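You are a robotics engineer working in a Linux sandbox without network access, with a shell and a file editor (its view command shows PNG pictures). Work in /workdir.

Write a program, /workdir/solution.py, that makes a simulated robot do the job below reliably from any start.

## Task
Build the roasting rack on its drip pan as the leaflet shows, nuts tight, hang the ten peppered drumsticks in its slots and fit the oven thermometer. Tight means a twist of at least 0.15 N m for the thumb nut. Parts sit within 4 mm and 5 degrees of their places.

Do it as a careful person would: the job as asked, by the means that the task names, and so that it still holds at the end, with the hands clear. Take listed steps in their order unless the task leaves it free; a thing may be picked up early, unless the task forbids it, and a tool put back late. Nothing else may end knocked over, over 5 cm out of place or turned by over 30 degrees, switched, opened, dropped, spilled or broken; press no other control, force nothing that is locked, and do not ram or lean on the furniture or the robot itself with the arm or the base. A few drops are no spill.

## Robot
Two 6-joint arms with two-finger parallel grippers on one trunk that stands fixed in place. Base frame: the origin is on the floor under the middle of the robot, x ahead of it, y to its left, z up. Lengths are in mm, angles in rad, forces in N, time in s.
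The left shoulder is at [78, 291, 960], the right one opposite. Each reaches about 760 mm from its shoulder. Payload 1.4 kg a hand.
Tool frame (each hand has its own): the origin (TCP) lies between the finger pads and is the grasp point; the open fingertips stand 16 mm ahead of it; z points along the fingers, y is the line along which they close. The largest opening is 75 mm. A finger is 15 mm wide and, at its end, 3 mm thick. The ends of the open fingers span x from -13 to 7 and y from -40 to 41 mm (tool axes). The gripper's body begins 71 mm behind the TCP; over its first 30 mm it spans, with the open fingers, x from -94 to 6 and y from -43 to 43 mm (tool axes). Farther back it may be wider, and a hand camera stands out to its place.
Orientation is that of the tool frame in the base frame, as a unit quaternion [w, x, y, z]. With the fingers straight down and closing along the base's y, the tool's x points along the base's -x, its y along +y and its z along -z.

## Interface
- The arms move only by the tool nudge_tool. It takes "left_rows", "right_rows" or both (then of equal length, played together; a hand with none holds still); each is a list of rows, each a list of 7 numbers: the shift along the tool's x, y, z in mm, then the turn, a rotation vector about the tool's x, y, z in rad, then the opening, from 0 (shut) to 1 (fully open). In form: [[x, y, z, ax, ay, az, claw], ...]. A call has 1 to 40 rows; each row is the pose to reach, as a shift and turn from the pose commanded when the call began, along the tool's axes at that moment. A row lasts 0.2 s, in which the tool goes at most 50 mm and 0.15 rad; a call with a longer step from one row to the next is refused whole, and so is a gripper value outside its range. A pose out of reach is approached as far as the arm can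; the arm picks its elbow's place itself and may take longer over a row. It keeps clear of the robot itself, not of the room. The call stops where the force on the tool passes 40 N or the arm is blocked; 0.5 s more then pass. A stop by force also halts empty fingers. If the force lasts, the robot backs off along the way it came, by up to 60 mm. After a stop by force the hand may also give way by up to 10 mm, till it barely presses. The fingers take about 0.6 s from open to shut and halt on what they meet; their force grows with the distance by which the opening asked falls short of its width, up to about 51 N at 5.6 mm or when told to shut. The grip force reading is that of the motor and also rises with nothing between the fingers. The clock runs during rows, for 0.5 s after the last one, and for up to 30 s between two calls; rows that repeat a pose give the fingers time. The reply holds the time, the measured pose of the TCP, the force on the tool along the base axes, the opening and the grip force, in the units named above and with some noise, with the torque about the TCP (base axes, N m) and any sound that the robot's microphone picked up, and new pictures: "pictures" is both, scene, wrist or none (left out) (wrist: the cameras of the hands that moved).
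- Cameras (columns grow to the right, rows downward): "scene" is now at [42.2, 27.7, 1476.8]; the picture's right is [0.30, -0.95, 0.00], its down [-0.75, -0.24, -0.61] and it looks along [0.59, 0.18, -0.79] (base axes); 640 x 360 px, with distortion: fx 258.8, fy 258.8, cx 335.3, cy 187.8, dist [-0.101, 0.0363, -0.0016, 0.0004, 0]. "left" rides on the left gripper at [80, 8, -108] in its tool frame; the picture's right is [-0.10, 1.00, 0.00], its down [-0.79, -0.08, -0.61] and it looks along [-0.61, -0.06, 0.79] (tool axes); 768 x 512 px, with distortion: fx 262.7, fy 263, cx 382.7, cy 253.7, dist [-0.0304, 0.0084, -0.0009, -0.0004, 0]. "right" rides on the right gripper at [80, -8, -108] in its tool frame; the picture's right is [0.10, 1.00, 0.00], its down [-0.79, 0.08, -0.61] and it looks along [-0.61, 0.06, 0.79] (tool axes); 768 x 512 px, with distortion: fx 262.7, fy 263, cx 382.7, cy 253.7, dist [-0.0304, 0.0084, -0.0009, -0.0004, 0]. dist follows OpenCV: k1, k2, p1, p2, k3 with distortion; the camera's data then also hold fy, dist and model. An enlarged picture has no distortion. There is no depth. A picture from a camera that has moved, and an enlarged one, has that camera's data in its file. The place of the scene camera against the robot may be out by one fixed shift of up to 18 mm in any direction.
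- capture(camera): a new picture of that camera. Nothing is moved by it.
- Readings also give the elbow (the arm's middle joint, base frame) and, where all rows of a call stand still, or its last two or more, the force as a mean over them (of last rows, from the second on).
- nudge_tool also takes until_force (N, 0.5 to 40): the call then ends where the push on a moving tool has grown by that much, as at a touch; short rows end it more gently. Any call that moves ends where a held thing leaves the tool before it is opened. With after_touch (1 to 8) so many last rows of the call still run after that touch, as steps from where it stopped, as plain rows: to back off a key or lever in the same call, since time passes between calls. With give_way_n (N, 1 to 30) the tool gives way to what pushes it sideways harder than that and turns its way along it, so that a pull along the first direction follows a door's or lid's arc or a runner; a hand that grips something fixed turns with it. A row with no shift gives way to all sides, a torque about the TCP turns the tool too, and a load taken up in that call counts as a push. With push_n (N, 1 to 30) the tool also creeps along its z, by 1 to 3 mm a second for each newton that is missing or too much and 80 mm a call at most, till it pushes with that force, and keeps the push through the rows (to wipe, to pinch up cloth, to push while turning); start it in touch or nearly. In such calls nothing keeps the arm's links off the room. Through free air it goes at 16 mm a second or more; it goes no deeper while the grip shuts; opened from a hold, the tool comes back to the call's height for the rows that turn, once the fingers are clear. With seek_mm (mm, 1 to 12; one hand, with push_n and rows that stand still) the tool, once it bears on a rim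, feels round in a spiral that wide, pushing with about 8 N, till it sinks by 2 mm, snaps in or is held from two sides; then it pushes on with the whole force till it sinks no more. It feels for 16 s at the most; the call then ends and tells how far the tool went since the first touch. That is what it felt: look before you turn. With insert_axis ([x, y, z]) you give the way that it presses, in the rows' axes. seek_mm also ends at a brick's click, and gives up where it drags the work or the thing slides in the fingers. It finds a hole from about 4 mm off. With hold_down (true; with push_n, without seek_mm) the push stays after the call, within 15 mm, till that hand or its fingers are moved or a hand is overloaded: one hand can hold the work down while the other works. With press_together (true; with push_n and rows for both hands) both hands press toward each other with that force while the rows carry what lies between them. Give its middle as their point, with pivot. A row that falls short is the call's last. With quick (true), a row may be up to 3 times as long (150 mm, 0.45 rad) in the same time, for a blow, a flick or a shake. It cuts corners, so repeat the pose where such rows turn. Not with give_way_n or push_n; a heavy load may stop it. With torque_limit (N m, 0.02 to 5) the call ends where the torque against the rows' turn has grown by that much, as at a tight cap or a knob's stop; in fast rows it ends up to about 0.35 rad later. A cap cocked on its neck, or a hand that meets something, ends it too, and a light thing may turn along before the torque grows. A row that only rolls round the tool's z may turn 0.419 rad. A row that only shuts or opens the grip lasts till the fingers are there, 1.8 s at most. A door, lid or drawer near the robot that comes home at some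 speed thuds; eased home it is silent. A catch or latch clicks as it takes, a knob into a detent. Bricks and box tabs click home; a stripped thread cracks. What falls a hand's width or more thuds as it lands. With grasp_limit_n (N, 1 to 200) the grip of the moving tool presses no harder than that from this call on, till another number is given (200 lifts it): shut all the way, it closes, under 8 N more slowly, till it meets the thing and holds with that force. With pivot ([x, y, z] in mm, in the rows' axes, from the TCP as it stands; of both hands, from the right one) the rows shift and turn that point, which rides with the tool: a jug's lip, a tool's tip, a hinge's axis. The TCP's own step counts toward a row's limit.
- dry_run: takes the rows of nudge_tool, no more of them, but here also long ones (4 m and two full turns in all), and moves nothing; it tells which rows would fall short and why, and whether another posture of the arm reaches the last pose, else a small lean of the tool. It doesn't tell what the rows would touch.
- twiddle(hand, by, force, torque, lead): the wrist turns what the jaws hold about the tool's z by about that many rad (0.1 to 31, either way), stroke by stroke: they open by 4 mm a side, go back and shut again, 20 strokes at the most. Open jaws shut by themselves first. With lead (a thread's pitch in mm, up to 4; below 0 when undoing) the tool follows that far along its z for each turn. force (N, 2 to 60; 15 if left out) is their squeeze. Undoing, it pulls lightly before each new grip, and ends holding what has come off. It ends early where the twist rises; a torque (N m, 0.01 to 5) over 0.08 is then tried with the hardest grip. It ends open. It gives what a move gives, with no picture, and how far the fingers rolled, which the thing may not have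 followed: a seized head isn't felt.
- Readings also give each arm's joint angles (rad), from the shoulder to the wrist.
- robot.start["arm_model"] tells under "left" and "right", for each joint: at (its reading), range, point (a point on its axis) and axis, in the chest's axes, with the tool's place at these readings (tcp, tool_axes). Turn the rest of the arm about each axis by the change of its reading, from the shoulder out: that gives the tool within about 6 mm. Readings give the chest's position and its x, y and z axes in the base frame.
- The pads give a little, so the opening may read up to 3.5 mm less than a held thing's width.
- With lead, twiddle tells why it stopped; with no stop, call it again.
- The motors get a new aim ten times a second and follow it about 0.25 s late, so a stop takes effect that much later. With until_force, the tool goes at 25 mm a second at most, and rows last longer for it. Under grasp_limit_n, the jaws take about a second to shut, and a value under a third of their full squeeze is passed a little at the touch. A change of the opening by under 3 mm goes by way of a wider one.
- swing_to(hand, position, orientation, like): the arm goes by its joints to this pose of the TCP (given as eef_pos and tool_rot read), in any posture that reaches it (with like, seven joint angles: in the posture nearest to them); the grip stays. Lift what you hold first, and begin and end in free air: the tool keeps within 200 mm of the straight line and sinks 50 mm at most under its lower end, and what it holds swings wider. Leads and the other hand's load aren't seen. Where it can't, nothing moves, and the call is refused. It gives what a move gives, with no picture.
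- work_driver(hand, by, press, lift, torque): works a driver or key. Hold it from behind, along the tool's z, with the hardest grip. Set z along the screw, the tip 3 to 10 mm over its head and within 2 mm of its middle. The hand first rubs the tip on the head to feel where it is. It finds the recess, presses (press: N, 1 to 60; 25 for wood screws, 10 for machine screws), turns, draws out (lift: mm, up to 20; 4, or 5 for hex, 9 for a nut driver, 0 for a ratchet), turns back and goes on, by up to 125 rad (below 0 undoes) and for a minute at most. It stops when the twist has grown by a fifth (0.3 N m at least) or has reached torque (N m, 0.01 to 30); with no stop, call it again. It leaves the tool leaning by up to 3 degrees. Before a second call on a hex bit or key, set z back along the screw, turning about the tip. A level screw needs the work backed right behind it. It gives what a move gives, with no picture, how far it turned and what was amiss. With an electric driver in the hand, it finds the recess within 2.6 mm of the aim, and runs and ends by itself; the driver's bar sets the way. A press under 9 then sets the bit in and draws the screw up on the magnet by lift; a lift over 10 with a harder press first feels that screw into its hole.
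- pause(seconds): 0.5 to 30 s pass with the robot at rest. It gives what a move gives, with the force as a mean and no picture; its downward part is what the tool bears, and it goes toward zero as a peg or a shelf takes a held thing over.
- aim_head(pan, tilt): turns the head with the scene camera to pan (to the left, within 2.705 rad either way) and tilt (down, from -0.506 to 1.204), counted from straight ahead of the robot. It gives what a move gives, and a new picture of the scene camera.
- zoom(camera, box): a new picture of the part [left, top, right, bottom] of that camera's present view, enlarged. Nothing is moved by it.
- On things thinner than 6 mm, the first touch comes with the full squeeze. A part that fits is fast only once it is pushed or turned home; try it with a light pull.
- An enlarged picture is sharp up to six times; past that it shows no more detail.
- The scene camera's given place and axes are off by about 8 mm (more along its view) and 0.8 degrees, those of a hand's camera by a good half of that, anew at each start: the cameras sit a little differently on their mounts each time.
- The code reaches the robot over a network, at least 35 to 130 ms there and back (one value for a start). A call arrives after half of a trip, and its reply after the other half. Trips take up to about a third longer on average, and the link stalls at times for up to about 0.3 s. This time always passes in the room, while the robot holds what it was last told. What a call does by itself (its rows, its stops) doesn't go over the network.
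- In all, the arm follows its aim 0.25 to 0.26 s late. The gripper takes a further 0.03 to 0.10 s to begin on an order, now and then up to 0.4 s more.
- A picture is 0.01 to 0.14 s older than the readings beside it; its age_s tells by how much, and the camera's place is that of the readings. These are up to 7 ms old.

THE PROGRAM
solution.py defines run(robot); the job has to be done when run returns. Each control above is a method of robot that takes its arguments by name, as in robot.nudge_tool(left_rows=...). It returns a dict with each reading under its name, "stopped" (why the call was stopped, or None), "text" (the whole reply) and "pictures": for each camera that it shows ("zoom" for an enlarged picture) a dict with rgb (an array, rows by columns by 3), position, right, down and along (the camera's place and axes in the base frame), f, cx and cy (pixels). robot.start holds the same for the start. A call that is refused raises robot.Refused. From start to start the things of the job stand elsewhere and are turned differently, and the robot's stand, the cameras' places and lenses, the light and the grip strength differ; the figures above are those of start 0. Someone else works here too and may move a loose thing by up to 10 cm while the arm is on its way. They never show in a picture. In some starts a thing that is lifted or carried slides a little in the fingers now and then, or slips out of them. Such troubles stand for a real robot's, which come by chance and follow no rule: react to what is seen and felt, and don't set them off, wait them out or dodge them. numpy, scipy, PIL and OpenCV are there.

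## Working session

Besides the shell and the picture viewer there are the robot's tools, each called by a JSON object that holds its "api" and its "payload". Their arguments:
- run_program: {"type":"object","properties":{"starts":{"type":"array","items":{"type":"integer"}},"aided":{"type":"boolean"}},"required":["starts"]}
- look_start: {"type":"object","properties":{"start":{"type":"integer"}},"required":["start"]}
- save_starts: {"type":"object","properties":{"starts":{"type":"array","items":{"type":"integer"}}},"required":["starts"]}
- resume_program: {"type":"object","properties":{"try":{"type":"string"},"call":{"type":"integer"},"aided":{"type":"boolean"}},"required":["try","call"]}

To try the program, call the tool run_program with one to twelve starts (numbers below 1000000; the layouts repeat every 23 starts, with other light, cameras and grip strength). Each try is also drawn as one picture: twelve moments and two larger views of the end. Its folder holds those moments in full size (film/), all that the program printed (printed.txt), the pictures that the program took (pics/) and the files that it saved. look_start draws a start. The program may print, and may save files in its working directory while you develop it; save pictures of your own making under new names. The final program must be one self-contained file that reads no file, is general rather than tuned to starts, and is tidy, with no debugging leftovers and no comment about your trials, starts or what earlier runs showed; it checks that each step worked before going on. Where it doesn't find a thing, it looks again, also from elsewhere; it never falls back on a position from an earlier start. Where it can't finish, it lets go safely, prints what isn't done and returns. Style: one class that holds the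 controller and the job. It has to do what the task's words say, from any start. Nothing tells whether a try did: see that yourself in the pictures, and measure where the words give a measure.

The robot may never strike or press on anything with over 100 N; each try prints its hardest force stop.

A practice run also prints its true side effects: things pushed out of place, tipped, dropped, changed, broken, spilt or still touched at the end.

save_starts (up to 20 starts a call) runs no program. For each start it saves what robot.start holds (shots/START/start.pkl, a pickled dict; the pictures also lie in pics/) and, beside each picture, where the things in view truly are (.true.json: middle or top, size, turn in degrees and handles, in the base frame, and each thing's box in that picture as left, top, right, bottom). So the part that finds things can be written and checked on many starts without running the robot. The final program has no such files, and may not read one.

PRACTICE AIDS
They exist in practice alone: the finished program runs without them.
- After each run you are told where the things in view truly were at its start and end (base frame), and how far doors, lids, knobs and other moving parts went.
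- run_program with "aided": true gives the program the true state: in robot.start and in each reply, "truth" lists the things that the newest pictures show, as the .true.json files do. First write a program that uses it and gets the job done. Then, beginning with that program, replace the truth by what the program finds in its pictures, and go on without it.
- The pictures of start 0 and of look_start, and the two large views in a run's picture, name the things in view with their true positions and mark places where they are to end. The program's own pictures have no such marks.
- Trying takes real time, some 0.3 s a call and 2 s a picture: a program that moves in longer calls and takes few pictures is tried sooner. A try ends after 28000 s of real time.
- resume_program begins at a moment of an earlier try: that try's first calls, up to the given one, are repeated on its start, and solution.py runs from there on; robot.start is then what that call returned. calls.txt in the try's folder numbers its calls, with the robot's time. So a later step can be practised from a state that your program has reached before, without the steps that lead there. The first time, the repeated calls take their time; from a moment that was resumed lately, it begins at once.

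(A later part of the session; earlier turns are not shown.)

{"api": "run_program", "payload": {"starts": [207,212,214,215,217,218,219,221,222,223,224,226], "aided": true}}

```text
start 207: the program ran to its end; ended at 1211 s after 674 calls; force stops 0; side effects: none; picture: runs/024_start207/film.png
truly, at the start (base frame, mm): rack leg middle [405.0, -205.0, 833.0], turned -90.0 degrees; rack leg middle [405.0, -270.0, 833.0], turned -90.0 degrees; rack leg middle [470.0, -205.0, 833.0], turned -90.0 degrees; rack leg middle [470.0, -270.0, 833.0], turned -90.0 degrees; slotted plate middle [440.0, 495.0, 777.0], turned -90.0 degrees; chicken drumstick middle [299.0, 331.0, 766.0], turned 94.0 degrees; chicken drumstick middle [374.0, 331.0, 766.0], turned 87.0 degrees; chicken drumstick middle [438.0, 331.0, 766.0], turned 92.0 degrees; chicken drumstick middle [512.0, 331.0, 766.0], turned 86.0 degrees; chicken drumstick middle [575.0, 331.0, 766.0], turned 93.0 degrees; chicken drumstick middle [300.0, -71.0, 766.0], turned -92.0 degrees; chicken drumstick middle [374.0, -71.0, 766.0], turned -86.0 degrees; chicken drumstick middle [437.0, -71.0, 766.0], turned -93.0 degrees; chicken drumstick middle [512.0, -71.0, 766.0], turned -87.0 degrees; chicken drumstick middle [575.0, -71.0, 766.0], turned -94.0 degrees; oven thermometer middle [635.0, -287.0, 784.0], turned -63.0 degrees
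truly, at the end (base frame, mm): rack leg middle [583.0, 85.0, 837.0], turned 0.0 degrees; rack leg middle [297.0, 175.0, 837.0], turned 0.0 degrees; rack leg middle [297.0, 85.0, 837.0], turned 0.0 degrees; rack leg middle [583.0, 175.0, 837.0], turned 90.0 degrees; slotted plate middle [441.0, 129.0, 919.0], turned -90.0 degrees; chicken drumstick middle [549.0, 172.0, 858.0], turned -59.0 degrees; chicken drumstick middle [386.0, 172.0, 858.0], turned -90.0 degrees; chicken drumstick middle [495.0, 174.0, 858.0], turned -83.0 degrees; chicken drumstick middle [440.0, 175.0, 858.0], turned -94.0 degrees; chicken drumstick middle [333.0, 173.0, 858.0], turned -94.0 degrees; chicken drumstick middle [546.0, 82.0, 858.0], turned 38.0 degrees; chicken drumstick middle [442.0, 85.0, 858.0], turned 75.0 degrees; chicken drumstick middle [496.0, 85.0, 858.0], turned 72.0 degrees; chicken drumstick middle [388.0, 85.0, 858.0], turned 85.0 degrees; chicken drumstick middle [335.0, 83.0, 858.0], turned 93.0 degrees; oven thermometer middle [635.0, -287.0, 784.0], turned -63.0 degrees
['thermometer']

start 212: the program ran to its end; ended at 1183 s after 750 calls; force stops 0; side effects: rs plate is still touched; rs drum2 is still touched; picture: runs/024_start212/film.png
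truly, at the start (base frame, mm): rack leg middle [455.0, -205.0, 833.0], turned -90.0 degrees; rack leg middle [455.0, -270.0, 833.0], turned -90.0 degrees; rack leg middle [520.0, -205.0, 833.0], turned -90.0 degrees; rack leg middle [520.0, -270.0, 833.0], turned -90.0 degrees; slotted plate middle [490.0, 495.0, 777.0], turned -90.0 degrees; chicken drumstick middle [349.0, 331.0, 766.0], turned 94.0 degrees; chicken drumstick middle [424.0, 331.0, 766.0], turned 87.0 degrees; chicken drumstick middle [488.0, 331.0, 766.0], turned 92.0 degrees; chicken drumstick middle [562.0, 331.0, 766.0], turned 86.0 degrees; chicken drumstick middle [625.0, 331.0, 766.0], turned 93.0 degrees; chicken drumstick middle [350.0, -71.0, 766.0], turned -92.0 degrees; chicken drumstick middle [424.0, -71.0, 766.0], turned -86.0 degrees; chicken drumstick middle [487.0, -71.0, 766.0], turned -93.0 degrees; chicken drumstick middle [562.0, -71.0, 766.0], turned -87.0 degrees; chicken drumstick middle [625.0, -71.0, 766.0], turned -94.0 degrees; oven thermometer middle [289.0, -444.0, 780.0], turned 160.0 degrees
truly, at the end (base frame, mm): rack leg middle [347.0, 85.0, 837.0], turned 1.0 degrees; rack leg middle [633.0, 175.0, 837.0], turned 90.0 degrees; rack leg middle [347.0, 175.0, 837.0], turned 0.0 degrees; rack leg middle [634.0, 85.0, 837.0], turned 90.0 degrees; slotted plate middle [491.0, 128.0, 919.0], turned -90.0 degrees; chicken drumstick middle [349.0, 331.0, 766.0], turned 94.0 degrees; chicken drumstick middle [424.0, 331.0, 766.0], turned 87.0 degrees; chicken drumstick middle [600.0, 174.0, 863.0], turned -52.0 degrees; chicken drumstick middle [562.0, 331.0, 766.0], turned 86.0 degrees; chicken drumstick middle [625.0, 331.0, 766.0], turned 93.0 degrees; chicken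 drumstick middle [350.0, -71.0, 766.0], turned -92.0 degrees; chicken drumstick middle [424.0, -71.0, 766.0], turned -86.0 degrees; chicken drumstick middle [487.0, -71.0, 766.0], turned -93.0 degrees; chicken drumstick middle [562.0, -71.0, 766.0], turned -87.0 degrees; chicken drumstick middle [625.0, -71.0, 766.0], turned -94.0 degrees; oven thermometer middle [289.0, -444.0, 780.0], turned 160.0 degrees
['drumstick', 'drumstick', 'drumstick', 'drumstick', 'drumstick', 'drumstick', 'drumstick', 'drumstick', 'drumstick', 'drumstick', 'thermometer']

start 214: the program ran to its end; ended at 1150 s after 595 calls; force stops 0; side effects: none; picture: runs/024_start214/film.png
truly, at the start (base frame, mm): rack leg middle [355.0, -205.0, 833.0], turned -90.0 degrees; rack leg middle [355.0, -270.0, 833.0], turned -90.0 degrees; rack leg middle [420.0, -205.0, 833.0], turned -90.0 degrees; rack leg middle [420.0, -270.0, 833.0], turned -90.0 degrees; slotted plate middle [390.0, 495.0, 777.0], turned -90.0 degrees; chicken drumstick middle [248.0, 331.0, 766.0], turned 94.0 degrees; chicken drumstick middle [323.0, 331.0, 766.0], turned 87.0 degrees; chicken drumstick middle [388.0, 331.0, 766.0], turned 92.0 degrees; chicken drumstick middle [462.0, 331.0, 766.0], turned 86.0 degrees; chicken drumstick middle [525.0, 331.0, 766.0], turned 93.0 degrees; chicken drumstick middle [250.0, -71.0, 766.0], turned -92.0 degrees; chicken drumstick middle [324.0, -71.0, 766.0], turned -86.0 degrees; chicken drumstick middle [387.0, -71.0, 766.0], turned -93.0 degrees; chicken drumstick middle [462.0, -71.0, 766.0], turned -87.0 degrees; chicken drumstick middle [525.0, -71.0, 766.0], turned -94.0 degrees; oven thermometer middle [269.0, -222.0, 772.0], turned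 85.0 degrees
truly, at the end (base frame, mm): rack leg middle [533.0, 175.0, 837.0], turned -1.0 degrees; rack leg middle [247.0, 175.0, 837.0], turned 0.0 degrees; rack leg middle [247.0, 85.0, 837.0], turned 0.0 degrees; rack leg middle [533.0, 85.0, 837.0], turned 90.0 degrees; slotted plate middle [390.0, 129.0, 919.0], turned -90.0 degrees; chicken drumstick middle [390.0, 173.0, 858.0], turned -90.0 degrees; chicken drumstick middle [284.0, 173.0, 858.0], turned -91.0 degrees; chicken drumstick middle [443.0, 175.0, 858.0], turned -90.0 degrees; chicken drumstick middle [335.0, 174.0, 858.0], turned -91.0 degrees; chicken drumstick middle [497.0, 174.0, 858.0], turned -74.0 degrees; chicken drumstick middle [496.0, 87.0, 858.0], turned 70.0 degrees; chicken drumstick middle [390.0, 86.0, 858.0], turned 92.0 degrees; chicken drumstick middle [443.0, 86.0, 858.0], turned 90.0 degrees; chicken drumstick middle [337.0, 88.0, 858.0], turned 91.0 degrees; chicken drumstick middle [282.0, 88.0, 858.0], turned 93.0 degrees; oven thermometer middle [391.0, 129.0, 908.0], turned 48.0 degrees
[]

start 215: the program ran to its end; ended at 1181 s after 642 calls; force stops 0; side effects: rs gauge is still touched; picture: runs/024_start215/film.png
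truly, at the start (base frame, mm): rack leg middle [455.0, -305.0, 833.0], turned -90.0 degrees; rack leg middle [455.0, -370.0, 833.0], turned -90.0 degrees; rack leg middle [520.0, -305.0, 833.0], turned -90.0 degrees; rack leg middle [520.0, -370.0, 833.0], turned -90.0 degrees; slotted plate middle [490.0, 395.0, 777.0], turned -90.0 degrees; chicken drumstick middle [349.0, 231.0, 766.0], turned 94.0 degrees; chicken drumstick middle [424.0, 231.0, 766.0], turned 87.0 degrees; chicken drumstick middle [488.0, 231.0, 766.0], turned 92.0 degrees; chicken drumstick middle [562.0, 231.0, 766.0], turned 86.0 degrees; chicken drumstick middle [625.0, 231.0, 766.0], turned 93.0 degrees; chicken drumstick middle [350.0, -171.0, 766.0], turned -92.0 degrees; chicken drumstick middle [424.0, -171.0, 766.0], turned -86.0 degrees; chicken drumstick middle [487.0, -171.0, 766.0], turned -93.0 degrees; chicken drumstick middle [562.0, -171.0, 766.0], turned -87.0 degrees; chicken drumstick middle [625.0, -171.0, 766.0], turned -94.0 degrees; oven thermometer middle [669.0, -457.0, 780.0], turned -22.0 degrees
truly, at the end (base frame, mm): rack leg middle [633.0, 75.0, 837.0], turned 0.0 degrees; rack leg middle [633.0, -15.0, 837.0], turned -90.0 degrees; rack leg middle [347.0, 75.0, 837.0], turned 0.0 degrees; rack leg middle [347.0, -15.0, 837.0], turned -90.0 degrees; slotted plate middle [491.0, 29.0, 919.0], turned -90.0 degrees; chicken drumstick middle [598.0, 75.0, 858.0], turned -59.0 degrees; chicken drumstick middle [490.0, 74.0, 858.0], turned -90.0 degrees; chicken drumstick middle [544.0, 76.0, 858.0], turned -67.0 degrees; chicken drumstick middle [436.0, 74.0, 858.0], turned -93.0 degrees; chicken drumstick middle [382.0, 74.0, 858.0], turned -90.0 degrees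; chicken drumstick middle [599.0, -15.0, 858.0], turned 52.0 degrees; chicken drumstick middle [491.0, -16.0, 858.0], turned 66.0 degrees; chicken drumstick middle [545.0, -15.0, 858.0], turned 58.0 degrees; chicken drumstick middle [439.0, -15.0, 858.0], turned 88.0 degrees; chicken drumstick middle [385.0, -15.0, 858.0], turned 90.0 degrees; oven thermometer middle [370.0, -272.0, 797.0], turned 175.0 degrees
['thermometer']

start 217: the program ran to its end; ended at 1154 s after 631 calls; force stops 0; side effects: none; picture: runs/024_start217/film.png
truly, at the start (base frame, mm): rack leg middle [455.0, -355.0, 833.0], turned -90.0 degrees; rack leg middle [455.0, -420.0, 833.0], turned -90.0 degrees; rack leg middle [520.0, -355.0, 833.0], turned -90.0 degrees; rack leg middle [520.0, -420.0, 833.0], turned -90.0 degrees; slotted plate middle [490.0, 345.0, 777.0], turned -90.0 degrees; chicken drumstick middle [349.0, 181.0, 766.0], turned 94.0 degrees; chicken drumstick middle [424.0, 181.0, 766.0], turned 87.0 degrees; chicken drumstick middle [488.0, 181.0, 766.0], turned 92.0 degrees; chicken drumstick middle [562.0, 181.0, 766.0], turned 86.0 degrees; chicken drumstick middle [625.0, 181.0, 766.0], turned 93.0 degrees; chicken drumstick middle [350.0, -221.0, 766.0], turned -92.0 degrees; chicken drumstick middle [424.0, -221.0, 766.0], turned -86.0 degrees; chicken drumstick middle [487.0, -221.0, 766.0], turned -93.0 degrees; chicken drumstick middle [562.0, -221.0, 766.0], turned -87.0 degrees; chicken drumstick middle [625.0, -221.0, 766.0], turned -94.0 degrees; oven thermometer middle [781.0, -470.0, 780.0], turned 154.0 degrees
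truly, at the end (base frame, mm): rack leg middle [633.0, 25.0, 837.0], turned -90.0 degrees; rack leg middle [347.0, -65.0, 837.0], turned -90.0 degrees; rack leg middle [633.0, -65.0, 837.0], turned -90.0 degrees; rack leg middle [347.0, 25.0, 837.0], turned 0.0 degrees; slotted plate middle [490.0, -20.0, 919.0], turned -90.0 degrees; chicken drumstick middle [596.0, 26.0, 858.0], turned -37.0 degrees; chicken drumstick middle [489.0, 26.0, 858.0], turned -74.0 degrees; chicken drumstick middle [544.0, 27.0, 858.0], turned -66.0 degrees; chicken drumstick middle [437.0, 26.0, 858.0], turned -91.0 degrees; chicken drumstick middle [384.0, 23.0, 858.0], turned -90.0 degrees; chicken drumstick middle [598.0, -63.0, 858.0], turned 55.0 degrees; chicken drumstick middle [489.0, -62.0, 858.0], turned 91.0 degrees; chicken drumstick middle [544.0, -63.0, 858.0], turned 61.0 degrees; chicken drumstick middle [436.0, -63.0, 858.0], turned 93.0 degrees; chicken drumstick middle [381.0, -61.0, 858.0], turned 91.0 degrees; oven thermometer middle [821.0, -474.0, 780.0], turned 106.0 degrees
FAILED no thermometer is within reach
['thermometer']

start 218: the program ran to its end; ended at 1110 s after 589 calls; force stops 0; side effects: none; picture: runs/024_start218/film.png
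truly, at the start (base frame, mm): rack leg middle [455.0, -355.0, 833.0], turned -90.0 degrees; rack leg middle [455.0, -420.0, 833.0], turned -90.0 degrees; rack leg middle [520.0, -355.0, 833.0], turned -90.0 degrees; rack leg middle [520.0, -420.0, 833.0], turned -90.0 degrees; slotted plate middle [490.0, 345.0, 777.0], turned -90.0 degrees; chicken drumstick middle [349.0, 181.0, 766.0], turned 94.0 degrees; chicken drumstick middle [424.0, 181.0, 766.0], turned 87.0 degrees; chicken drumstick middle [488.0, 181.0, 766.0], turned 92.0 degrees; chicken drumstick middle [562.0, 181.0, 766.0], turned 86.0 degrees; chicken drumstick middle [625.0, 181.0, 766.0], turned 93.0 degrees; chicken drumstick middle [350.0, -221.0, 766.0], turned -92.0 degrees; chicken drumstick middle [424.0, -221.0, 766.0], turned -86.0 degrees; chicken drumstick middle [487.0, -221.0, 766.0], turned -93.0 degrees; chicken drumstick middle [562.0, -221.0, 766.0], turned -87.0 degrees; chicken drumstick middle [625.0, -221.0, 766.0], turned -94.0 degrees; oven thermometer middle [324.0, -424.0, 762.0], turned -68.0 degrees
truly, at the end (base frame, mm): rack leg middle [633.0, -65.0, 837.0], turned -90.0 degrees; rack leg middle [347.0, -65.0, 837.0], turned -90.0 degrees; rack leg middle [633.0, 25.0, 837.0], turned 0.0 degrees; rack leg middle [347.0, 25.0, 837.0], turned 0.0 degrees; slotted plate middle [489.0, -21.0, 919.0], turned -90.0 degrees; chicken drumstick middle [595.0, 27.0, 858.0], turned -36.0 degrees; chicken drumstick middle [488.0, 23.0, 858.0], turned -82.0 degrees; chicken drumstick middle [543.0, 25.0, 858.0], turned -67.0 degrees; chicken drumstick middle [433.0, 25.0, 858.0], turned -90.0 degrees; chicken drumstick middle [382.0, 25.0, 858.0], turned -89.0 degrees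; chicken drumstick middle [599.0, -65.0, 858.0], turned 53.0 degrees; chicken drumstick middle [492.0, -64.0, 858.0], turned 88.0 degrees; chicken drumstick middle [545.0, -66.0, 858.0], turned 60.0 degrees; chicken drumstick middle [438.0, -66.0, 858.0], turned 90.0 degrees; chicken drumstick middle [383.0, -64.0, 858.0], turned 93.0 degrees; oven thermometer middle [490.0, -20.0, 908.0], turned 132.0 degrees
[]

start 219: the program ran to its end; ended at 1181 s after 636 calls; force stops 0; side effects: none; picture: runs/024_start219/film.png
truly, at the start (base frame, mm): rack leg middle [455.0, -405.0, 833.0], turned -90.0 degrees; rack leg middle [455.0, -470.0, 833.0], turned -90.0 degrees; rack leg middle [520.0, -405.0, 833.0], turned -90.0 degrees; rack leg middle [520.0, -470.0, 833.0], turned -90.0 degrees; slotted plate middle [490.0, 295.0, 777.0], turned -90.0 degrees; chicken drumstick middle [349.0, 131.0, 766.0], turned 94.0 degrees; chicken drumstick middle [424.0, 131.0, 766.0], turned 87.0 degrees; chicken drumstick middle [488.0, 131.0, 766.0], turned 92.0 degrees; chicken drumstick middle [562.0, 131.0, 766.0], turned 86.0 degrees; chicken drumstick middle [625.0, 131.0, 766.0], turned 93.0 degrees; chicken drumstick middle [350.0, -271.0, 766.0], turned -92.0 degrees; chicken drumstick middle [424.0, -271.0, 766.0], turned -86.0 degrees; chicken drumstick middle [487.0, -271.0, 766.0], turned -93.0 degrees; chicken drumstick middle [562.0, -271.0, 766.0], turned -87.0 degrees; chicken drumstick middle [625.0, -271.0, 766.0], turned -94.0 degrees; oven thermometer middle [326.0, -383.0, 772.0], turned 160.0 degrees
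truly, at the end (base frame, mm): rack leg middle [633.0, -25.0, 837.0], turned -90.0 degrees; rack leg middle [347.0, -25.0, 837.0], turned -90.0 degrees; rack leg middle [633.0, -115.0, 837.0], turned -90.0 degrees; rack leg middle [347.0, -115.0, 837.0], turned -90.0 degrees; slotted plate middle [490.0, -70.0, 919.0], turned -90.0 degrees; chicken drumstick middle [597.0, -24.0, 858.0], turned -59.0 degrees; chicken drumstick middle [490.0, -26.0, 858.0], turned -81.0 degrees; chicken drumstick middle [543.0, -24.0, 858.0], turned -58.0 degrees; chicken drumstick middle [437.0, -25.0, 858.0], turned -92.0 degrees; chicken drumstick middle [381.0, -23.0, 858.0], turned -89.0 degrees; chicken drumstick middle [596.0, -112.0, 858.0], turned 54.0 degrees; chicken drumstick middle [488.0, -113.0, 858.0], turned 85.0 degrees; chicken drumstick middle [542.0, -114.0, 858.0], turned 63.0 degrees; chicken drumstick middle [435.0, -113.0, 858.0], turned 94.0 degrees; chicken drumstick middle [380.0, -111.0, 858.0], turned 93.0 degrees; oven thermometer middle [490.0, -70.0, 908.0], turned 133.0 degrees
[]

start 221: the program ran to its end; ended at 1110 s after 611 calls; force stops 0; side effects: none; picture: runs/024_start221/film.png
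truly, at the start (base frame, mm): rack leg middle [405.0, -355.0, 833.0], turned -90.0 degrees; rack leg middle [405.0, -420.0, 833.0], turned -90.0 degrees; rack leg middle [470.0, -355.0, 833.0], turned -90.0 degrees; rack leg middle [470.0, -420.0, 833.0], turned -90.0 degrees; slotted plate middle [440.0, 345.0, 777.0], turned -90.0 degrees; chicken drumstick middle [299.0, 181.0, 766.0], turned 94.0 degrees; chicken drumstick middle [374.0, 181.0, 766.0], turned 87.0 degrees; chicken drumstick middle [438.0, 181.0, 766.0], turned 92.0 degrees; chicken drumstick middle [512.0, 181.0, 766.0], turned 86.0 degrees; chicken drumstick middle [575.0, 181.0, 766.0], turned 93.0 degrees; chicken drumstick middle [300.0, -221.0, 766.0], turned -92.0 degrees; chicken drumstick middle [374.0, -221.0, 766.0], turned -86.0 degrees; chicken drumstick middle [437.0, -221.0, 766.0], turned -93.0 degrees; chicken drumstick middle [512.0, -221.0, 766.0], turned -87.0 degrees; chicken drumstick middle [575.0, -221.0, 766.0], turned -94.0 degrees; oven thermometer middle [269.0, -382.0, 758.0], turned 86.0 degrees
truly, at the end (base frame, mm): rack leg middle [583.0, -65.0, 837.0], turned -90.0 degrees; rack leg middle [297.0, -65.0, 837.0], turned 0.0 degrees; rack leg middle [583.0, 25.0, 837.0], turned 90.0 degrees; rack leg middle [297.0, 25.0, 837.0], turned 0.0 degrees; slotted plate middle [441.0, -20.0, 919.0], turned -90.0 degrees; chicken drumstick middle [548.0, 26.0, 858.0], turned -68.0 degrees; chicken drumstick middle [440.0, 24.0, 858.0], turned -89.0 degrees; chicken drumstick middle [493.0, 24.0, 858.0], turned -84.0 degrees; chicken drumstick middle [385.0, 24.0, 858.0], turned -91.0 degrees; chicken drumstick middle [331.0, 23.0, 858.0], turned -88.0 degrees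; chicken drumstick middle [550.0, -63.0, 858.0], turned 74.0 degrees; chicken drumstick middle [440.0, -66.0, 858.0], turned 87.0 degrees; chicken drumstick middle [495.0, -65.0, 858.0], turned 81.0 degrees; chicken drumstick middle [387.0, -64.0, 858.0], turned 89.0 degrees; chicken drumstick middle [332.0, -65.0, 858.0], turned 90.0 degrees; oven thermometer middle [442.0, -20.0, 908.0], turned 131.0 degrees
[]

start 222: the program ran to its end; ended at 1077 s after 593 calls; force stops 0; side effects: none; picture: runs/024_start222/film.png
truly, at the start (base frame, mm): rack leg middle [455.0, -405.0, 833.0], turned -90.0 degrees; rack leg middle [455.0, -470.0, 833.0], turned -90.0 degrees; rack leg middle [520.0, -405.0, 833.0], turned -90.0 degrees; rack leg middle [520.0, -470.0, 833.0], turned -90.0 degrees; slotted plate middle [490.0, 295.0, 777.0], turned -90.0 degrees; chicken drumstick middle [349.0, 131.0, 766.0], turned 94.0 degrees; chicken drumstick middle [424.0, 131.0, 766.0], turned 87.0 degrees; chicken drumstick middle [488.0, 131.0, 766.0], turned 92.0 degrees; chicken drumstick middle [562.0, 131.0, 766.0], turned 86.0 degrees; chicken drumstick middle [625.0, 131.0, 766.0], turned 93.0 degrees; chicken drumstick middle [350.0, -271.0, 766.0], turned -92.0 degrees; chicken drumstick middle [424.0, -271.0, 766.0], turned -86.0 degrees; chicken drumstick middle [487.0, -271.0, 766.0], turned -93.0 degrees; chicken drumstick middle [562.0, -271.0, 766.0], turned -87.0 degrees; chicken drumstick middle [625.0, -271.0, 766.0], turned -94.0 degrees; oven thermometer middle [571.0, -380.0, 772.0], turned -114.0 degrees
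truly, at the end (base frame, mm): rack leg middle [347.0, -115.0, 837.0], turned -90.0 degrees; rack leg middle [633.0, -25.0, 837.0], turned -90.0 degrees; rack leg middle [347.0, -25.0, 837.0], turned -90.0 degrees; rack leg middle [633.0, -115.0, 837.0], turned -90.0 degrees; slotted plate middle [490.0, -70.0, 919.0], turned -90.0 degrees; chicken drumstick middle [598.0, -23.0, 858.0], turned -60.0 degrees; chicken drumstick middle [490.0, -23.0, 858.0], turned -66.0 degrees; chicken drumstick middle [543.0, -27.0, 858.0], turned -58.0 degrees; chicken drumstick middle [437.0, -25.0, 858.0], turned -90.0 degrees; chicken drumstick middle [381.0, -28.0, 858.0], turned -92.0 degrees; chicken drumstick middle [598.0, -116.0, 858.0], turned 54.0 degrees; chicken drumstick middle [489.0, -113.0, 858.0], turned 90.0 degrees; chicken drumstick middle [543.0, -113.0, 858.0], turned 62.0 degrees; chicken drumstick middle [434.0, -113.0, 858.0], turned 93.0 degrees; chicken drumstick middle [382.0, -114.0, 858.0], turned 92.0 degrees; oven thermometer middle [490.0, -70.0, 908.0], turned 109.0 degrees
[]

start 223: the program ran to its end; ended at 579 s after 374 calls; force stops 0; side effects: rs leg2 on the floor; picture: runs/024_start223/film.png
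truly, at the start (base frame, mm): rack leg middle [455.0, -355.0, 833.0], turned -90.0 degrees; rack leg middle [455.0, -420.0, 833.0], turned -90.0 degrees; rack leg middle [520.0, -355.0, 833.0], turned -90.0 degrees; rack leg middle [520.0, -420.0, 833.0], turned -90.0 degrees; slotted plate middle [490.0, 345.0, 777.0], turned -90.0 degrees; chicken drumstick middle [349.0, 181.0, 766.0], turned 94.0 degrees; chicken drumstick middle [424.0, 181.0, 766.0], turned 87.0 degrees; chicken drumstick middle [488.0, 181.0, 766.0], turned 92.0 degrees; chicken drumstick middle [562.0, 181.0, 766.0], turned 86.0 degrees; chicken drumstick middle [625.0, 181.0, 766.0], turned 93.0 degrees; chicken drumstick middle [350.0, -221.0, 766.0], turned -92.0 degrees; chicken drumstick middle [424.0, -221.0, 766.0], turned -86.0 degrees; chicken drumstick middle [487.0, -221.0, 766.0], turned -93.0 degrees; chicken drumstick middle [562.0, -221.0, 766.0], turned -87.0 degrees; chicken drumstick middle [625.0, -221.0, 766.0], turned -94.0 degrees; oven thermometer middle [766.0, -437.0, 752.0], turned -114.0 degrees
truly, at the end (base frame, mm): rack leg middle [488.0, -357.0, 778.0], turned -90.0 degrees; rack leg middle [454.0, -420.0, 833.0], turned -90.0 degrees; rack leg middle [626.0, 2.0, 6.0], turned 179.0 degrees; rack leg middle [520.0, -420.0, 833.0], turned -90.0 degrees; slotted plate middle [490.0, 345.0, 777.0], turned -90.0 degrees; chicken drumstick middle [399.0, 201.0, 766.0], turned 85.0 degrees; chicken drumstick middle [437.0, 180.0, 767.0], turned 165.0 degrees; chicken drumstick middle [489.0, 181.0, 766.0], turned 92.0 degrees; chicken drumstick middle [563.0, 181.0, 766.0], turned 86.0 degrees; chicken drumstick middle [625.0, 181.0, 766.0], turned 93.0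 degrees; chicken drumstick middle [339.0, -223.0, 766.0], turned -73.0 degrees; chicken drumstick middle [407.0, -229.0, 766.0], turned -54.0 degrees; chicken drumstick middle [464.0, -235.0, 766.0], turned -52.0 degrees; chicken drumstick middle [549.0, -234.0, 766.0], turned -63.0 degrees; chicken drumstick middle [625.0, -221.0, 766.0], turned -94.0 degrees; oven thermometer middle [766.0, -437.0, 752.0], turned -114.0 degrees
FAILED the pan has been pushed
['leg', 'leg', 'leg', 'leg', 'plate', 'drumstick', 'drumstick', 'drumstick', 'drumstick', 'drumstick', 'drumstick', 'drumstick', 'drumstick', 'drumstick', 'drumstick', 'thermometer']

start 224: the program ran to its end; ended at 1184 s after 658 calls; force stops 0; side effects: none; picture: runs/024_start224/film.png
truly, at the start (base frame, mm): rack leg middle [455.0, -305.0, 833.0], turned -90.0 degrees; rack leg middle [455.0, -370.0, 833.0], turned -90.0 degrees; rack leg middle [520.0, -305.0, 833.0], turned -90.0 degrees; rack leg middle [520.0, -370.0, 833.0], turned -90.0 degrees; slotted plate middle [490.0, 395.0, 777.0], turned -90.0 degrees; chicken drumstick middle [348.0, 231.0, 766.0], turned 94.0 degrees; chicken drumstick middle [423.0, 231.0, 766.0], turned 87.0 degrees; chicken drumstick middle [488.0, 231.0, 766.0], turned 92.0 degrees; chicken drumstick middle [562.0, 231.0, 766.0], turned 86.0 degrees; chicken drumstick middle [625.0, 231.0, 766.0], turned 93.0 degrees; chicken drumstick middle [350.0, -171.0, 766.0], turned -92.0 degrees; chicken drumstick middle [424.0, -171.0, 766.0], turned -86.0 degrees; chicken drumstick middle [488.0, -171.0, 766.0], turned -93.0 degrees; chicken drumstick middle [562.0, -171.0, 766.0], turned -87.0 degrees; chicken drumstick middle [625.0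, -171.0, 766.0], turned -94.0 degrees; oven thermometer middle [683.0, -329.0, 784.0], turned 145.0 degrees
truly, at the end (base frame, mm): rack leg middle [633.0, 75.0, 837.0], turned 90.0 degrees; rack leg middle [633.0, -15.0, 837.0], turned -90.0 degrees; rack leg middle [348.0, 75.0, 837.0], turned 0.0 degrees; rack leg middle [347.0, -15.0, 837.0], turned 0.0 degrees; slotted plate middle [490.0, 29.0, 919.0], turned -90.0 degrees; chicken drumstick middle [597.0, 75.0, 858.0], turned -42.0 degrees; chicken drumstick middle [489.0, 74.0, 858.0], turned -91.0 degrees; chicken drumstick middle [542.0, 74.0, 858.0], turned -59.0 degrees; chicken drumstick middle [436.0, 72.0, 858.0], turned -91.0 degrees; chicken drumstick middle [384.0, 74.0, 858.0], turned -91.0 degrees; chicken drumstick middle [600.0, -14.0, 858.0], turned 43.0 degrees; chicken drumstick middle [545.0, -14.0, 858.0], turned 74.0 degrees; chicken drumstick middle [492.0, -13.0, 858.0], turned 82.0 degrees; chicken drumstick middle [438.0, -14.0, 858.0], turned 89.0 degrees; chicken drumstick middle [385.0, -14.0, 858.0], turned 91.0 degrees; oven thermometer middle [683.0, -329.0, 784.0], turned 145.0 degrees
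['thermometer']

start 226: the program ran to its end; ended at 1078 s after 610 calls; force stops 0; side effects: none; picture: runs/024_start226/film.png
truly, at the start (base frame, mm): rack leg middle [455.0, -355.0, 833.0], turned -90.0 degrees; rack leg middle [455.0, -420.0, 833.0], turned -90.0 degrees; rack leg middle [520.0, -355.0, 833.0], turned -90.0 degrees; rack leg middle [520.0, -420.0, 833.0], turned -90.0 degrees; slotted plate middle [490.0, 345.0, 777.0], turned -90.0 degrees; chicken drumstick middle [349.0, 181.0, 766.0], turned 94.0 degrees; chicken drumstick middle [424.0, 181.0, 766.0], turned 87.0 degrees; chicken drumstick middle [488.0, 181.0, 766.0], turned 92.0 degrees; chicken drumstick middle [562.0, 181.0, 766.0], turned 86.0 degrees; chicken drumstick middle [625.0, 181.0, 766.0], turned 93.0 degrees; chicken drumstick middle [350.0, -221.0, 766.0], turned -92.0 degrees; chicken drumstick middle [424.0, -221.0, 766.0], turned -86.0 degrees; chicken drumstick middle [487.0, -221.0, 766.0], turned -93.0 degrees; chicken drumstick middle [562.0, -221.0, 766.0], turned -87.0 degrees; chicken drumstick middle [625.0, -221.0, 766.0], turned -94.0 degrees; oven thermometer middle [670.0, -356.0, 758.0], turned 7.0 degrees
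truly, at the end (base frame, mm): rack leg middle [633.0, -65.0, 837.0], turned -90.0 degrees; rack leg middle [347.0, -65.0, 837.0], turned -90.0 degrees; rack leg middle [633.0, 25.0, 837.0], turned 0.0 degrees; rack leg middle [347.0, 25.0, 837.0], turned 0.0 degrees; slotted plate middle [490.0, -21.0, 919.0], turned -90.0 degrees; chicken drumstick middle [597.0, 26.0, 858.0], turned -38.0 degrees; chicken drumstick middle [491.0, 25.0, 858.0], turned -74.0 degrees; chicken drumstick middle [546.0, 25.0, 858.0], turned -67.0 degrees; chicken drumstick middle [437.0, 26.0, 858.0], turned -90.0 degrees; chicken drumstick middle [383.0, 23.0, 858.0], turned -91.0 degrees; chicken drumstick middle [597.0, -63.0, 858.0], turned 51.0 degrees; chicken drumstick middle [490.0, -65.0, 858.0], turned 84.0 degrees; chicken drumstick middle [543.0, -66.0, 858.0], turned 76.0 degrees; chicken drumstick middle [435.0, -66.0, 858.0], turned 92.0 degrees; chicken drumstick middle [382.0, -64.0, 858.0], turned 90.0 degrees; oven thermometer middle [491.0, -21.0, 908.0], turned -86.0 degrees
[]
```

```bash
cd /workdir/runs; grep -v "stops so far" 024_start223/log.txt | cut -c1-230 | head -120
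```

```text
[0 0s] layout 16
[5 10s] gains scene [ 92. 100. 107.]
[16 14s] stock plate [  0.3 363.6 763.6] t0 y117
[16 14s] stock drumstick [ -62.7 -231.2  768.3] t93 y94 [-140.4 -231.1  768.3] t93 y88 [  -3.  -231.6  768.3] t93 y87 [-143.4  230.7  768.3] t93 y-86 [-64.6 231.  768.3] t93 y-93 [  74.6 -231.7  768.3] t93 y94 [ -2.7 231.2 768.2] 
[16 14s] stock leg [ -35.  -333.8  897.8] t0 y90 [ -35.  -398.8  897.8] t0 y90 [  31.2 -334.4  897.8] t1 y27 [  30.6 -399.4  897.8] t0 y45
[16 14s] stock post [ 117.2 -367.4  817.9] t0 y119
[16 14s] stock thermometer [ 311.  -425.4  762.9] t71 y-13
[16 14s] stock nut [  80.8 -320.3  759.8] t1 y146 [-127.6 -480.2  750. ] t0 y-37 [  68.1 -460.1  750.1] t1 y142 [  -0.5 -399.1  759.9] t2 y124
[19 37s]   look left 283 0.86 [ 23.2 -26.4  -0.5] [-0.9 -2.5  0.9]
[21 40s]   look left 244 0.83 [-2.7 -2.6  0.7] [-0.1  0.1 -0.3]
[23 45s]   look left 373 0.81 [ 4.2 -2.8  0.1] [-0.1 -0.   0. ]
[25 49s]   look left 204 0.73 [ 0.2 -1.3 -1.4] [ 0.   0.  -0.5]
[27 51s]   look left 251 0.76 [-0.3 -0.2 -0. ] [-0.1  0.1  0. ]
[27 51s]   look left 326 0.93 [ 2.  -1.5  0.4] [ 0.  -0.   0.2]
[27 51s] gains left [ 88. 100. 113.]
[31 61s]   look right 331 0.82 [ 28.2 -19.2  -5.2] [-0.  -1.8  1.7]
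[33 64s]   look right 252 0.73 [0.8 1.6 1.2] [-0.   0.1  0.3]
[35 69s]   look right 404 0.80 [-0.7 -2.2  0.1] [ 0.  -0.2 -0.1]
[37 72s]   look right 153 0.79 [0.2 0.6 2.5] [ 0.  -0.2  0.4]
[39 75s]   look right 257 0.77 [0.4 0.5 3.7] [ 0.  -0.3 -0.3]
[41 78s]   look right 274 0.84 [-0.2  0.   0.4] [ 0.1 -0.   0.2]
[41 78s]   look right 402 0.96 [-1.2 -1.8 -0.4] [-0.1 -0.1  0.3]
[41 78s] gains right [106. 100. 107.]
[42 84s] STEP leg [143.  45. 754.]
[42 84s] PICK right leg [  31.2 -334.4  897.8] t1 y27 at 115.0 d6 h0 l19 r0 -> [-143.  -45.  754.] t0 h0 l20 r0
[44 87s]   look right 182 0.64 [1.3 0.8 1. ] [ 0.4 -0.3 -0.3]
[45 87s]   close True [  29.2 -334.1  898.5] t1 y51
[49 96s]   picked right [  25.8 -333.4  942.8] F [ 2.6 -0.4 -0.1] w 11.2
[51 99s]   look right 322 0.76 [ 1.  -1.7 -1.1] [-0.4  0.1  0.2]
[52 99s]   hold 66 0.82 [-1.9 -0.4  1.9] [ 0.3 -1.3  0.1] w 11.2 tilt 1.5
[53 99s]   mouth 73 0.79 [ 1.6 -0.3 -2.4]
[57 109s]   settle 3 [-0.4  0.7 -0.2]
[58 111s]   plumb 29>18 aim [-141.4  -45.3] from [-0.4  0.7 28.9] to [-1.5  0.6 19.5] F [0. 1. 4.]
[59 112s]   plumb 18>6 aim [-141.4  -45.3] from [-1.5  0.6 19.5] to [-1.2 -0.1  5.9] F [-0.  0.  1.]
[60 114s]   plumb 6>-6 aim [-141.4  -45.3] from [-1.2 -0.1  5.9] to [-1.4 -0.3  2.7] F [1. 3. 8.]
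[63 118s] PICK left leg [-143.  -45.  902.] t0 y0 at 85.0 d11 h-90 l50 r0 -> [143.  45. 754.] t0 h0 l50 r0
[66 129s]   look left 185 0.73 [-1.2  1.3 -1.2] [ 0.2  0.  -0.1]
[67 129s]   close True [-143.1  -44.1  900.7] t0 y-146
[71 139s]   settle 3 [ 2.  -0.7  0.6]
[73 143s]   picked left [-145.1  -34.6  914. ] F [-0.5  0.1 -4.4] w 11.3
[75 147s]   look left 48 0.59 [0.2 1.3 0.1] [ 0.3 -0.   0.1]
[76 147s]   hold 53 0.70 [-0.1  0.3  4.1] [ 0.4 -1.1  0.9] w 11.3 tilt 1.4
[77 147s]   mouth 54 0.59 [ 1.9  0.1 -1.4]
[81 157s]   settle 3 [ 9.6 -6.9 15. ]
[82 159s]   plumb 29>18 aim [144.9  45.1] from [ 9.6 -6.9 44.1] to [12.3 -6.8 43. ] F [-13.   6.   8.]
[86 168s]   settle 3 [11.9 -3.1 14.4]
[87 170s]   plumb 29>18 aim [144.8  45.1] from [11.9 -3.1 43.5] to [15.1 -3.7 43.3] F [ 2. -2. 11.]
[91 180s]   settle 3 [-2.8  3.  -6.8]
[92 182s]   plumb 29>18 aim [144.9  45. ] from [-2.8  3.  22.3] to [-2.8  3.4 21.6] F [ 0. -0.  5.]
[93 183s]   plumb 18>6 aim [144.9  45. ] from [-2.8  3.4 21.6] to [-2.7  3.5 18.3] F [-0. -1.  9.]
[97 193s]   settle 3 [-9.8  7.2 -9.1]
[98 195s]   plumb 29>18 aim [144.9  45.2] from [-9.8  7.2 20. ] to [-7.4  5.8 19.5] F [ 2. -1.  6.]
[99 196s]   plumb 18>6 aim [144.9  45.2] from [-7.4  5.8 19.5] to [ 0.4  2.2 19. ] F [ 3. -3.  5.]
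[104 201s] PAN [-16.8 -14.5] 0.06 total [-16.8 -14.5] 0.06
[104 201s] RECOVER <run_path>.Trouble: the pan has been pushed ['insist', 'fit', 'fit', 'push_in', 'mate', 'check_hold', 'check_hold', 'look', 'look', 'survey']
[108 206s]   look left UNMATCHED
[109 206s]   hold 41 0.65 [-16.7   2.5  16.5] [ -1.6 -13.3  -1.1] w 11.4 tilt 8.5
[112 209s]   mouth 336 0.56 [0. 0. 0.]
[116 219s]   settle 3 [-3.8  9.7 -5.6]
[117 221s]   plumb 29>18 aim [-142.9  -43.9] from [-3.8  9.7 23.5] to [-3.6  9.  23.7] F [1. 2. 5.]
[121 230s]   settle 3 [-3.2  6.5 -4.9]
[122 232s]   plumb 29>18 aim [-143.   -43.8] from [-3.2  6.5 24.2] to [-2.7  6.2 24. ] F [ 3. -1.  4.]
[126 241s]   settle 3 [-1.9  5.4 -3.4]
[127 243s]   plumb 29>18 aim [-142.8  -43.9] from [-1.9  5.4 25.7] to [-1.5  4.9 25.2] F [ 4. -4.  3.]
[131 252s]   settle 3 [-2.7  5.2 -2.9]
[132 253s]   plumb 29>18 aim [-142.8  -43.8] from [-2.7  5.2 26.2] to [-2.5  4.6 25.9] F [ 4. -2.  2.]
[137 258s] PAN [-115.9   31. ] 2.01 total [-132.8   16.4] 2.07
[141 261s] PAN [ 99.6 111.7] -1.08 total [-37.4 131.6] 0.99
[143 264s]   ! nudge_tool ['heard: thud, thud, thud, thud']
[146 271s] STEP leg [143.  45. 754.]
[157 273s] stock leg [  -5.7 -465.4  897.8] t0 y89 [  -6.8 -530.4  897.8] t0 y89 [  58.7 -532.1  897.8] t0 y44
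[157 273s] PICK right leg [  -5.7 -465.4  897.8] t0 y89 at 115.0 d6 h0 l20 r0 -> [-143.  -45.  754.] t0 h90 l20 r0
[161 282s]   look right 150 0.57 [0.8 0.6 0.5] [ 0.4 -0.3 -0.2]
[162 282s]   close True [  -7.1 -465.8  898.4] t1 y82
[166 291s]   picked right [  -8.6 -467.9  942.4] F [-0.6  1.2 -3.6] w 11.2
[170 296s] PAN [-67.9  68.3] -1.50 total [-106.4  198.7] -0.50
[170 296s] RECOVER <run_path>.Trouble: the pan has been pushed ['insist', 'fit', 'fit', 'push_in', 'bring', 'mate', 'check_hold', 'check_hold', 'look', 'look', 'survey']
[174 302s] PAN [ 78.  -67.2] 2.00 total [-29.  130.9] 1.49
[178 305s]   look right 133 0.55 [ 1.   1.7 -0.1] [ 0.1 -0.1  0. ]
[179 305s]   hold 68 0.86 [-1.5  0.   2.9] [ 0.1 -1.5  0.2] w 11.2 tilt 1.3
[182 307s]   mouth 400 0.51 [0. 0. 0.]
[186 316s]   settle 3 [-0.6  0.  -0.3]
[187 318s]   plumb 29>18 aim [ -19.8 -466.2] from [-0.6  0.  28.8] to [ 1.3 -0.1 19.2] F [1. 1. 1.]
[188 319s]   plumb 18>6 aim [ -19.8 -466.2] from [ 1.3 -0.1 19.2] to [1.5 0.  6.3] F [1. 0. 2.]
[189 320s]   plumb 6>-6 aim [ -19.8 -466.2] from [1.5 0.  6.3] to [ 0.2  0.  -1.3] F [ 2. -0.  4.]
[195 329s] STEP leg [143.  45. 754.]
[197 331s] PAN [-2.5 -0.3] 2.93 total [-31.4 130.5] 4.42
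[197 331s] RECOVER <run_path>.Trouble: the pan has been pushed ['insist', 'fit', 'fit', 'find', 'overview', 'overview', 'panorama', 'panorama', 'survey']
[199 332s] STEP leg [143.  45. 754.]
[210 334s] stock leg [ -40.8 -463.   898.4] t1 y79 [ -44.4 -527.4  897.8] t0 y86 [  21.  -533.1  897.8] t0 y41
[210 334s] PICK right leg [ -40.8 -463.   898.4] t1 y79 at 115.0 d6 h-3 l19 r0 -> [-143.  -45.  754.] t0 h0 l20 r0
[214 341s]   look right 136 0.54 [ 0.  -0.5  0.3] [ 0.1 -0.1 -0.2]
[215 341s]   close True [ -42.6 -463.3  898.8] t1 y71
[219 350s]   picked right [ -46.2 -461.7  940.9] F [ 0.2  0.  -4.6] w 11.2
[223 355s] PAN [-71.6  70.4] -8.20 total [-108.2  195.1] -3.78
[223 355s] RECOVER <run_path>.Trouble: the pan has been pushed ['insist', 'fit', 'fit', 'push_in', 'bring', 'mate', 'check_hold', 'check_hold', 'look', 'look', 'survey']
[227 360s]   look right 116 0.53 [1.  0.7 0.8] [ 0.2 -0.2 -0. ]
[228 360s]   hold 66 0.85 [-2.   0.2  2. ] [-0.  -0.9  0.2] w 11.2 tilt 0.9
[231 363s]   mouth 367 0.53 [0. 0. 0.]
[235 372s]   settle 3 [-1.3  0.  -1.3]
[236 374s]   plumb 29>18 aim [ 104.5 -525.7] from [-1.3  0.  27.8] to [ 0.5  0.1 20.8] F [1. 0. 5.]
[237 375s]   plumb 18>6 aim [ 104.5 -525.7] from [ 0.5  0.1 20.8] to [ 4.4 -0.2 19.9] F [ 6. -0. 12.]
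[241 385s]   settle 3 [0.8 0.1 0. ]
[242 386s]   plumb 29>18 aim [ 105.  -525.8] from [ 0.8  0.1 29.1] to [ 0.7 -0.3 20.5] F [1. 0. 3.]
[243 388s]   plumb 18>6 aim [ 105.  -525.8] from [ 0.7 -0.3 20.5] to [ 2.  -0.5 19.8] F [ 4. -0. 11.]
[247 397s]   settle 3 [-1.9  0.6 -1.9]
[248 399s]   plumb 29>18 aim [ 104.5 -525.8] from [-1.9  0.6 27.2] to [ 1.   0.4 20.3] F [0. 0. 3.]
[249 400s]   plumb 18>6 aim [ 104.5 -525.8] from [ 1.   0.4 20.3] to [ 1.2  0.2 20. ] F [ 1.  1. 10.]
[253 409s]   settle 3 [-0.8 -0.1 -1.7]
[254 411s]   plumb 29>18 aim [ 104.6 -525.8] from [-0.8 -0.1 27.4] to [ 1.5  0.6 20.3] F [ 1. -0.  3.]
[255 412s]   plumb 18>6 aim [ 104.6 -525.8] from [ 1.5  0.6 20.3] to [ 3.1 -0.8 19.7] F [ 6. -0. 10.]
[260 417s]   look right 124 0.55 [-0.2  0.1  0.1] [ 0.1 -0.  -0.1]
[261 417s]   hold 66 0.85 [ 5.8 -0.1 -2.3] [-0.1  3.1 -0.3] w 11.2 tilt 2.9
[264 419s]   mouth 376 0.54 [0. 0. 0.]
[267 425s]   plumb 29>18 aim [ 104.5 -525.7] from [ 0.1  0.3 29.7] to [ 0.2 -2.3 20.7] F [2. 0. 4.]
[268 427s]   plumb 18>6 aim [ 104.5 -525.7] from [ 0.2 -2.3 20.7] to [ 4.9 -2.4 20.1] F [ 4.  0. 12.]
[271 432s]   plumb 29>18 aim [ 103.7 -525.8] from [ 0.3 -0.4 29.7] to [ 0.2 -0.7 20.1] F [3. 1. 7.]
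[272 434s]   plumb 18>6 aim [ 103.7 -525.8] from [ 0.2 -0.7 20.1] to [ 7.4 -0.4 19.2] F [ 4. -0. 10.]
[276 443s]   settle 3 [ 0.  -1.6 -0.7]
[277 445s]   plumb 29>18 aim [ 105.5 -526. ] from [ 0.  -1.6 28.4] to [ 0.8 -0.4 20.3] F [2. 0. 3.]
```

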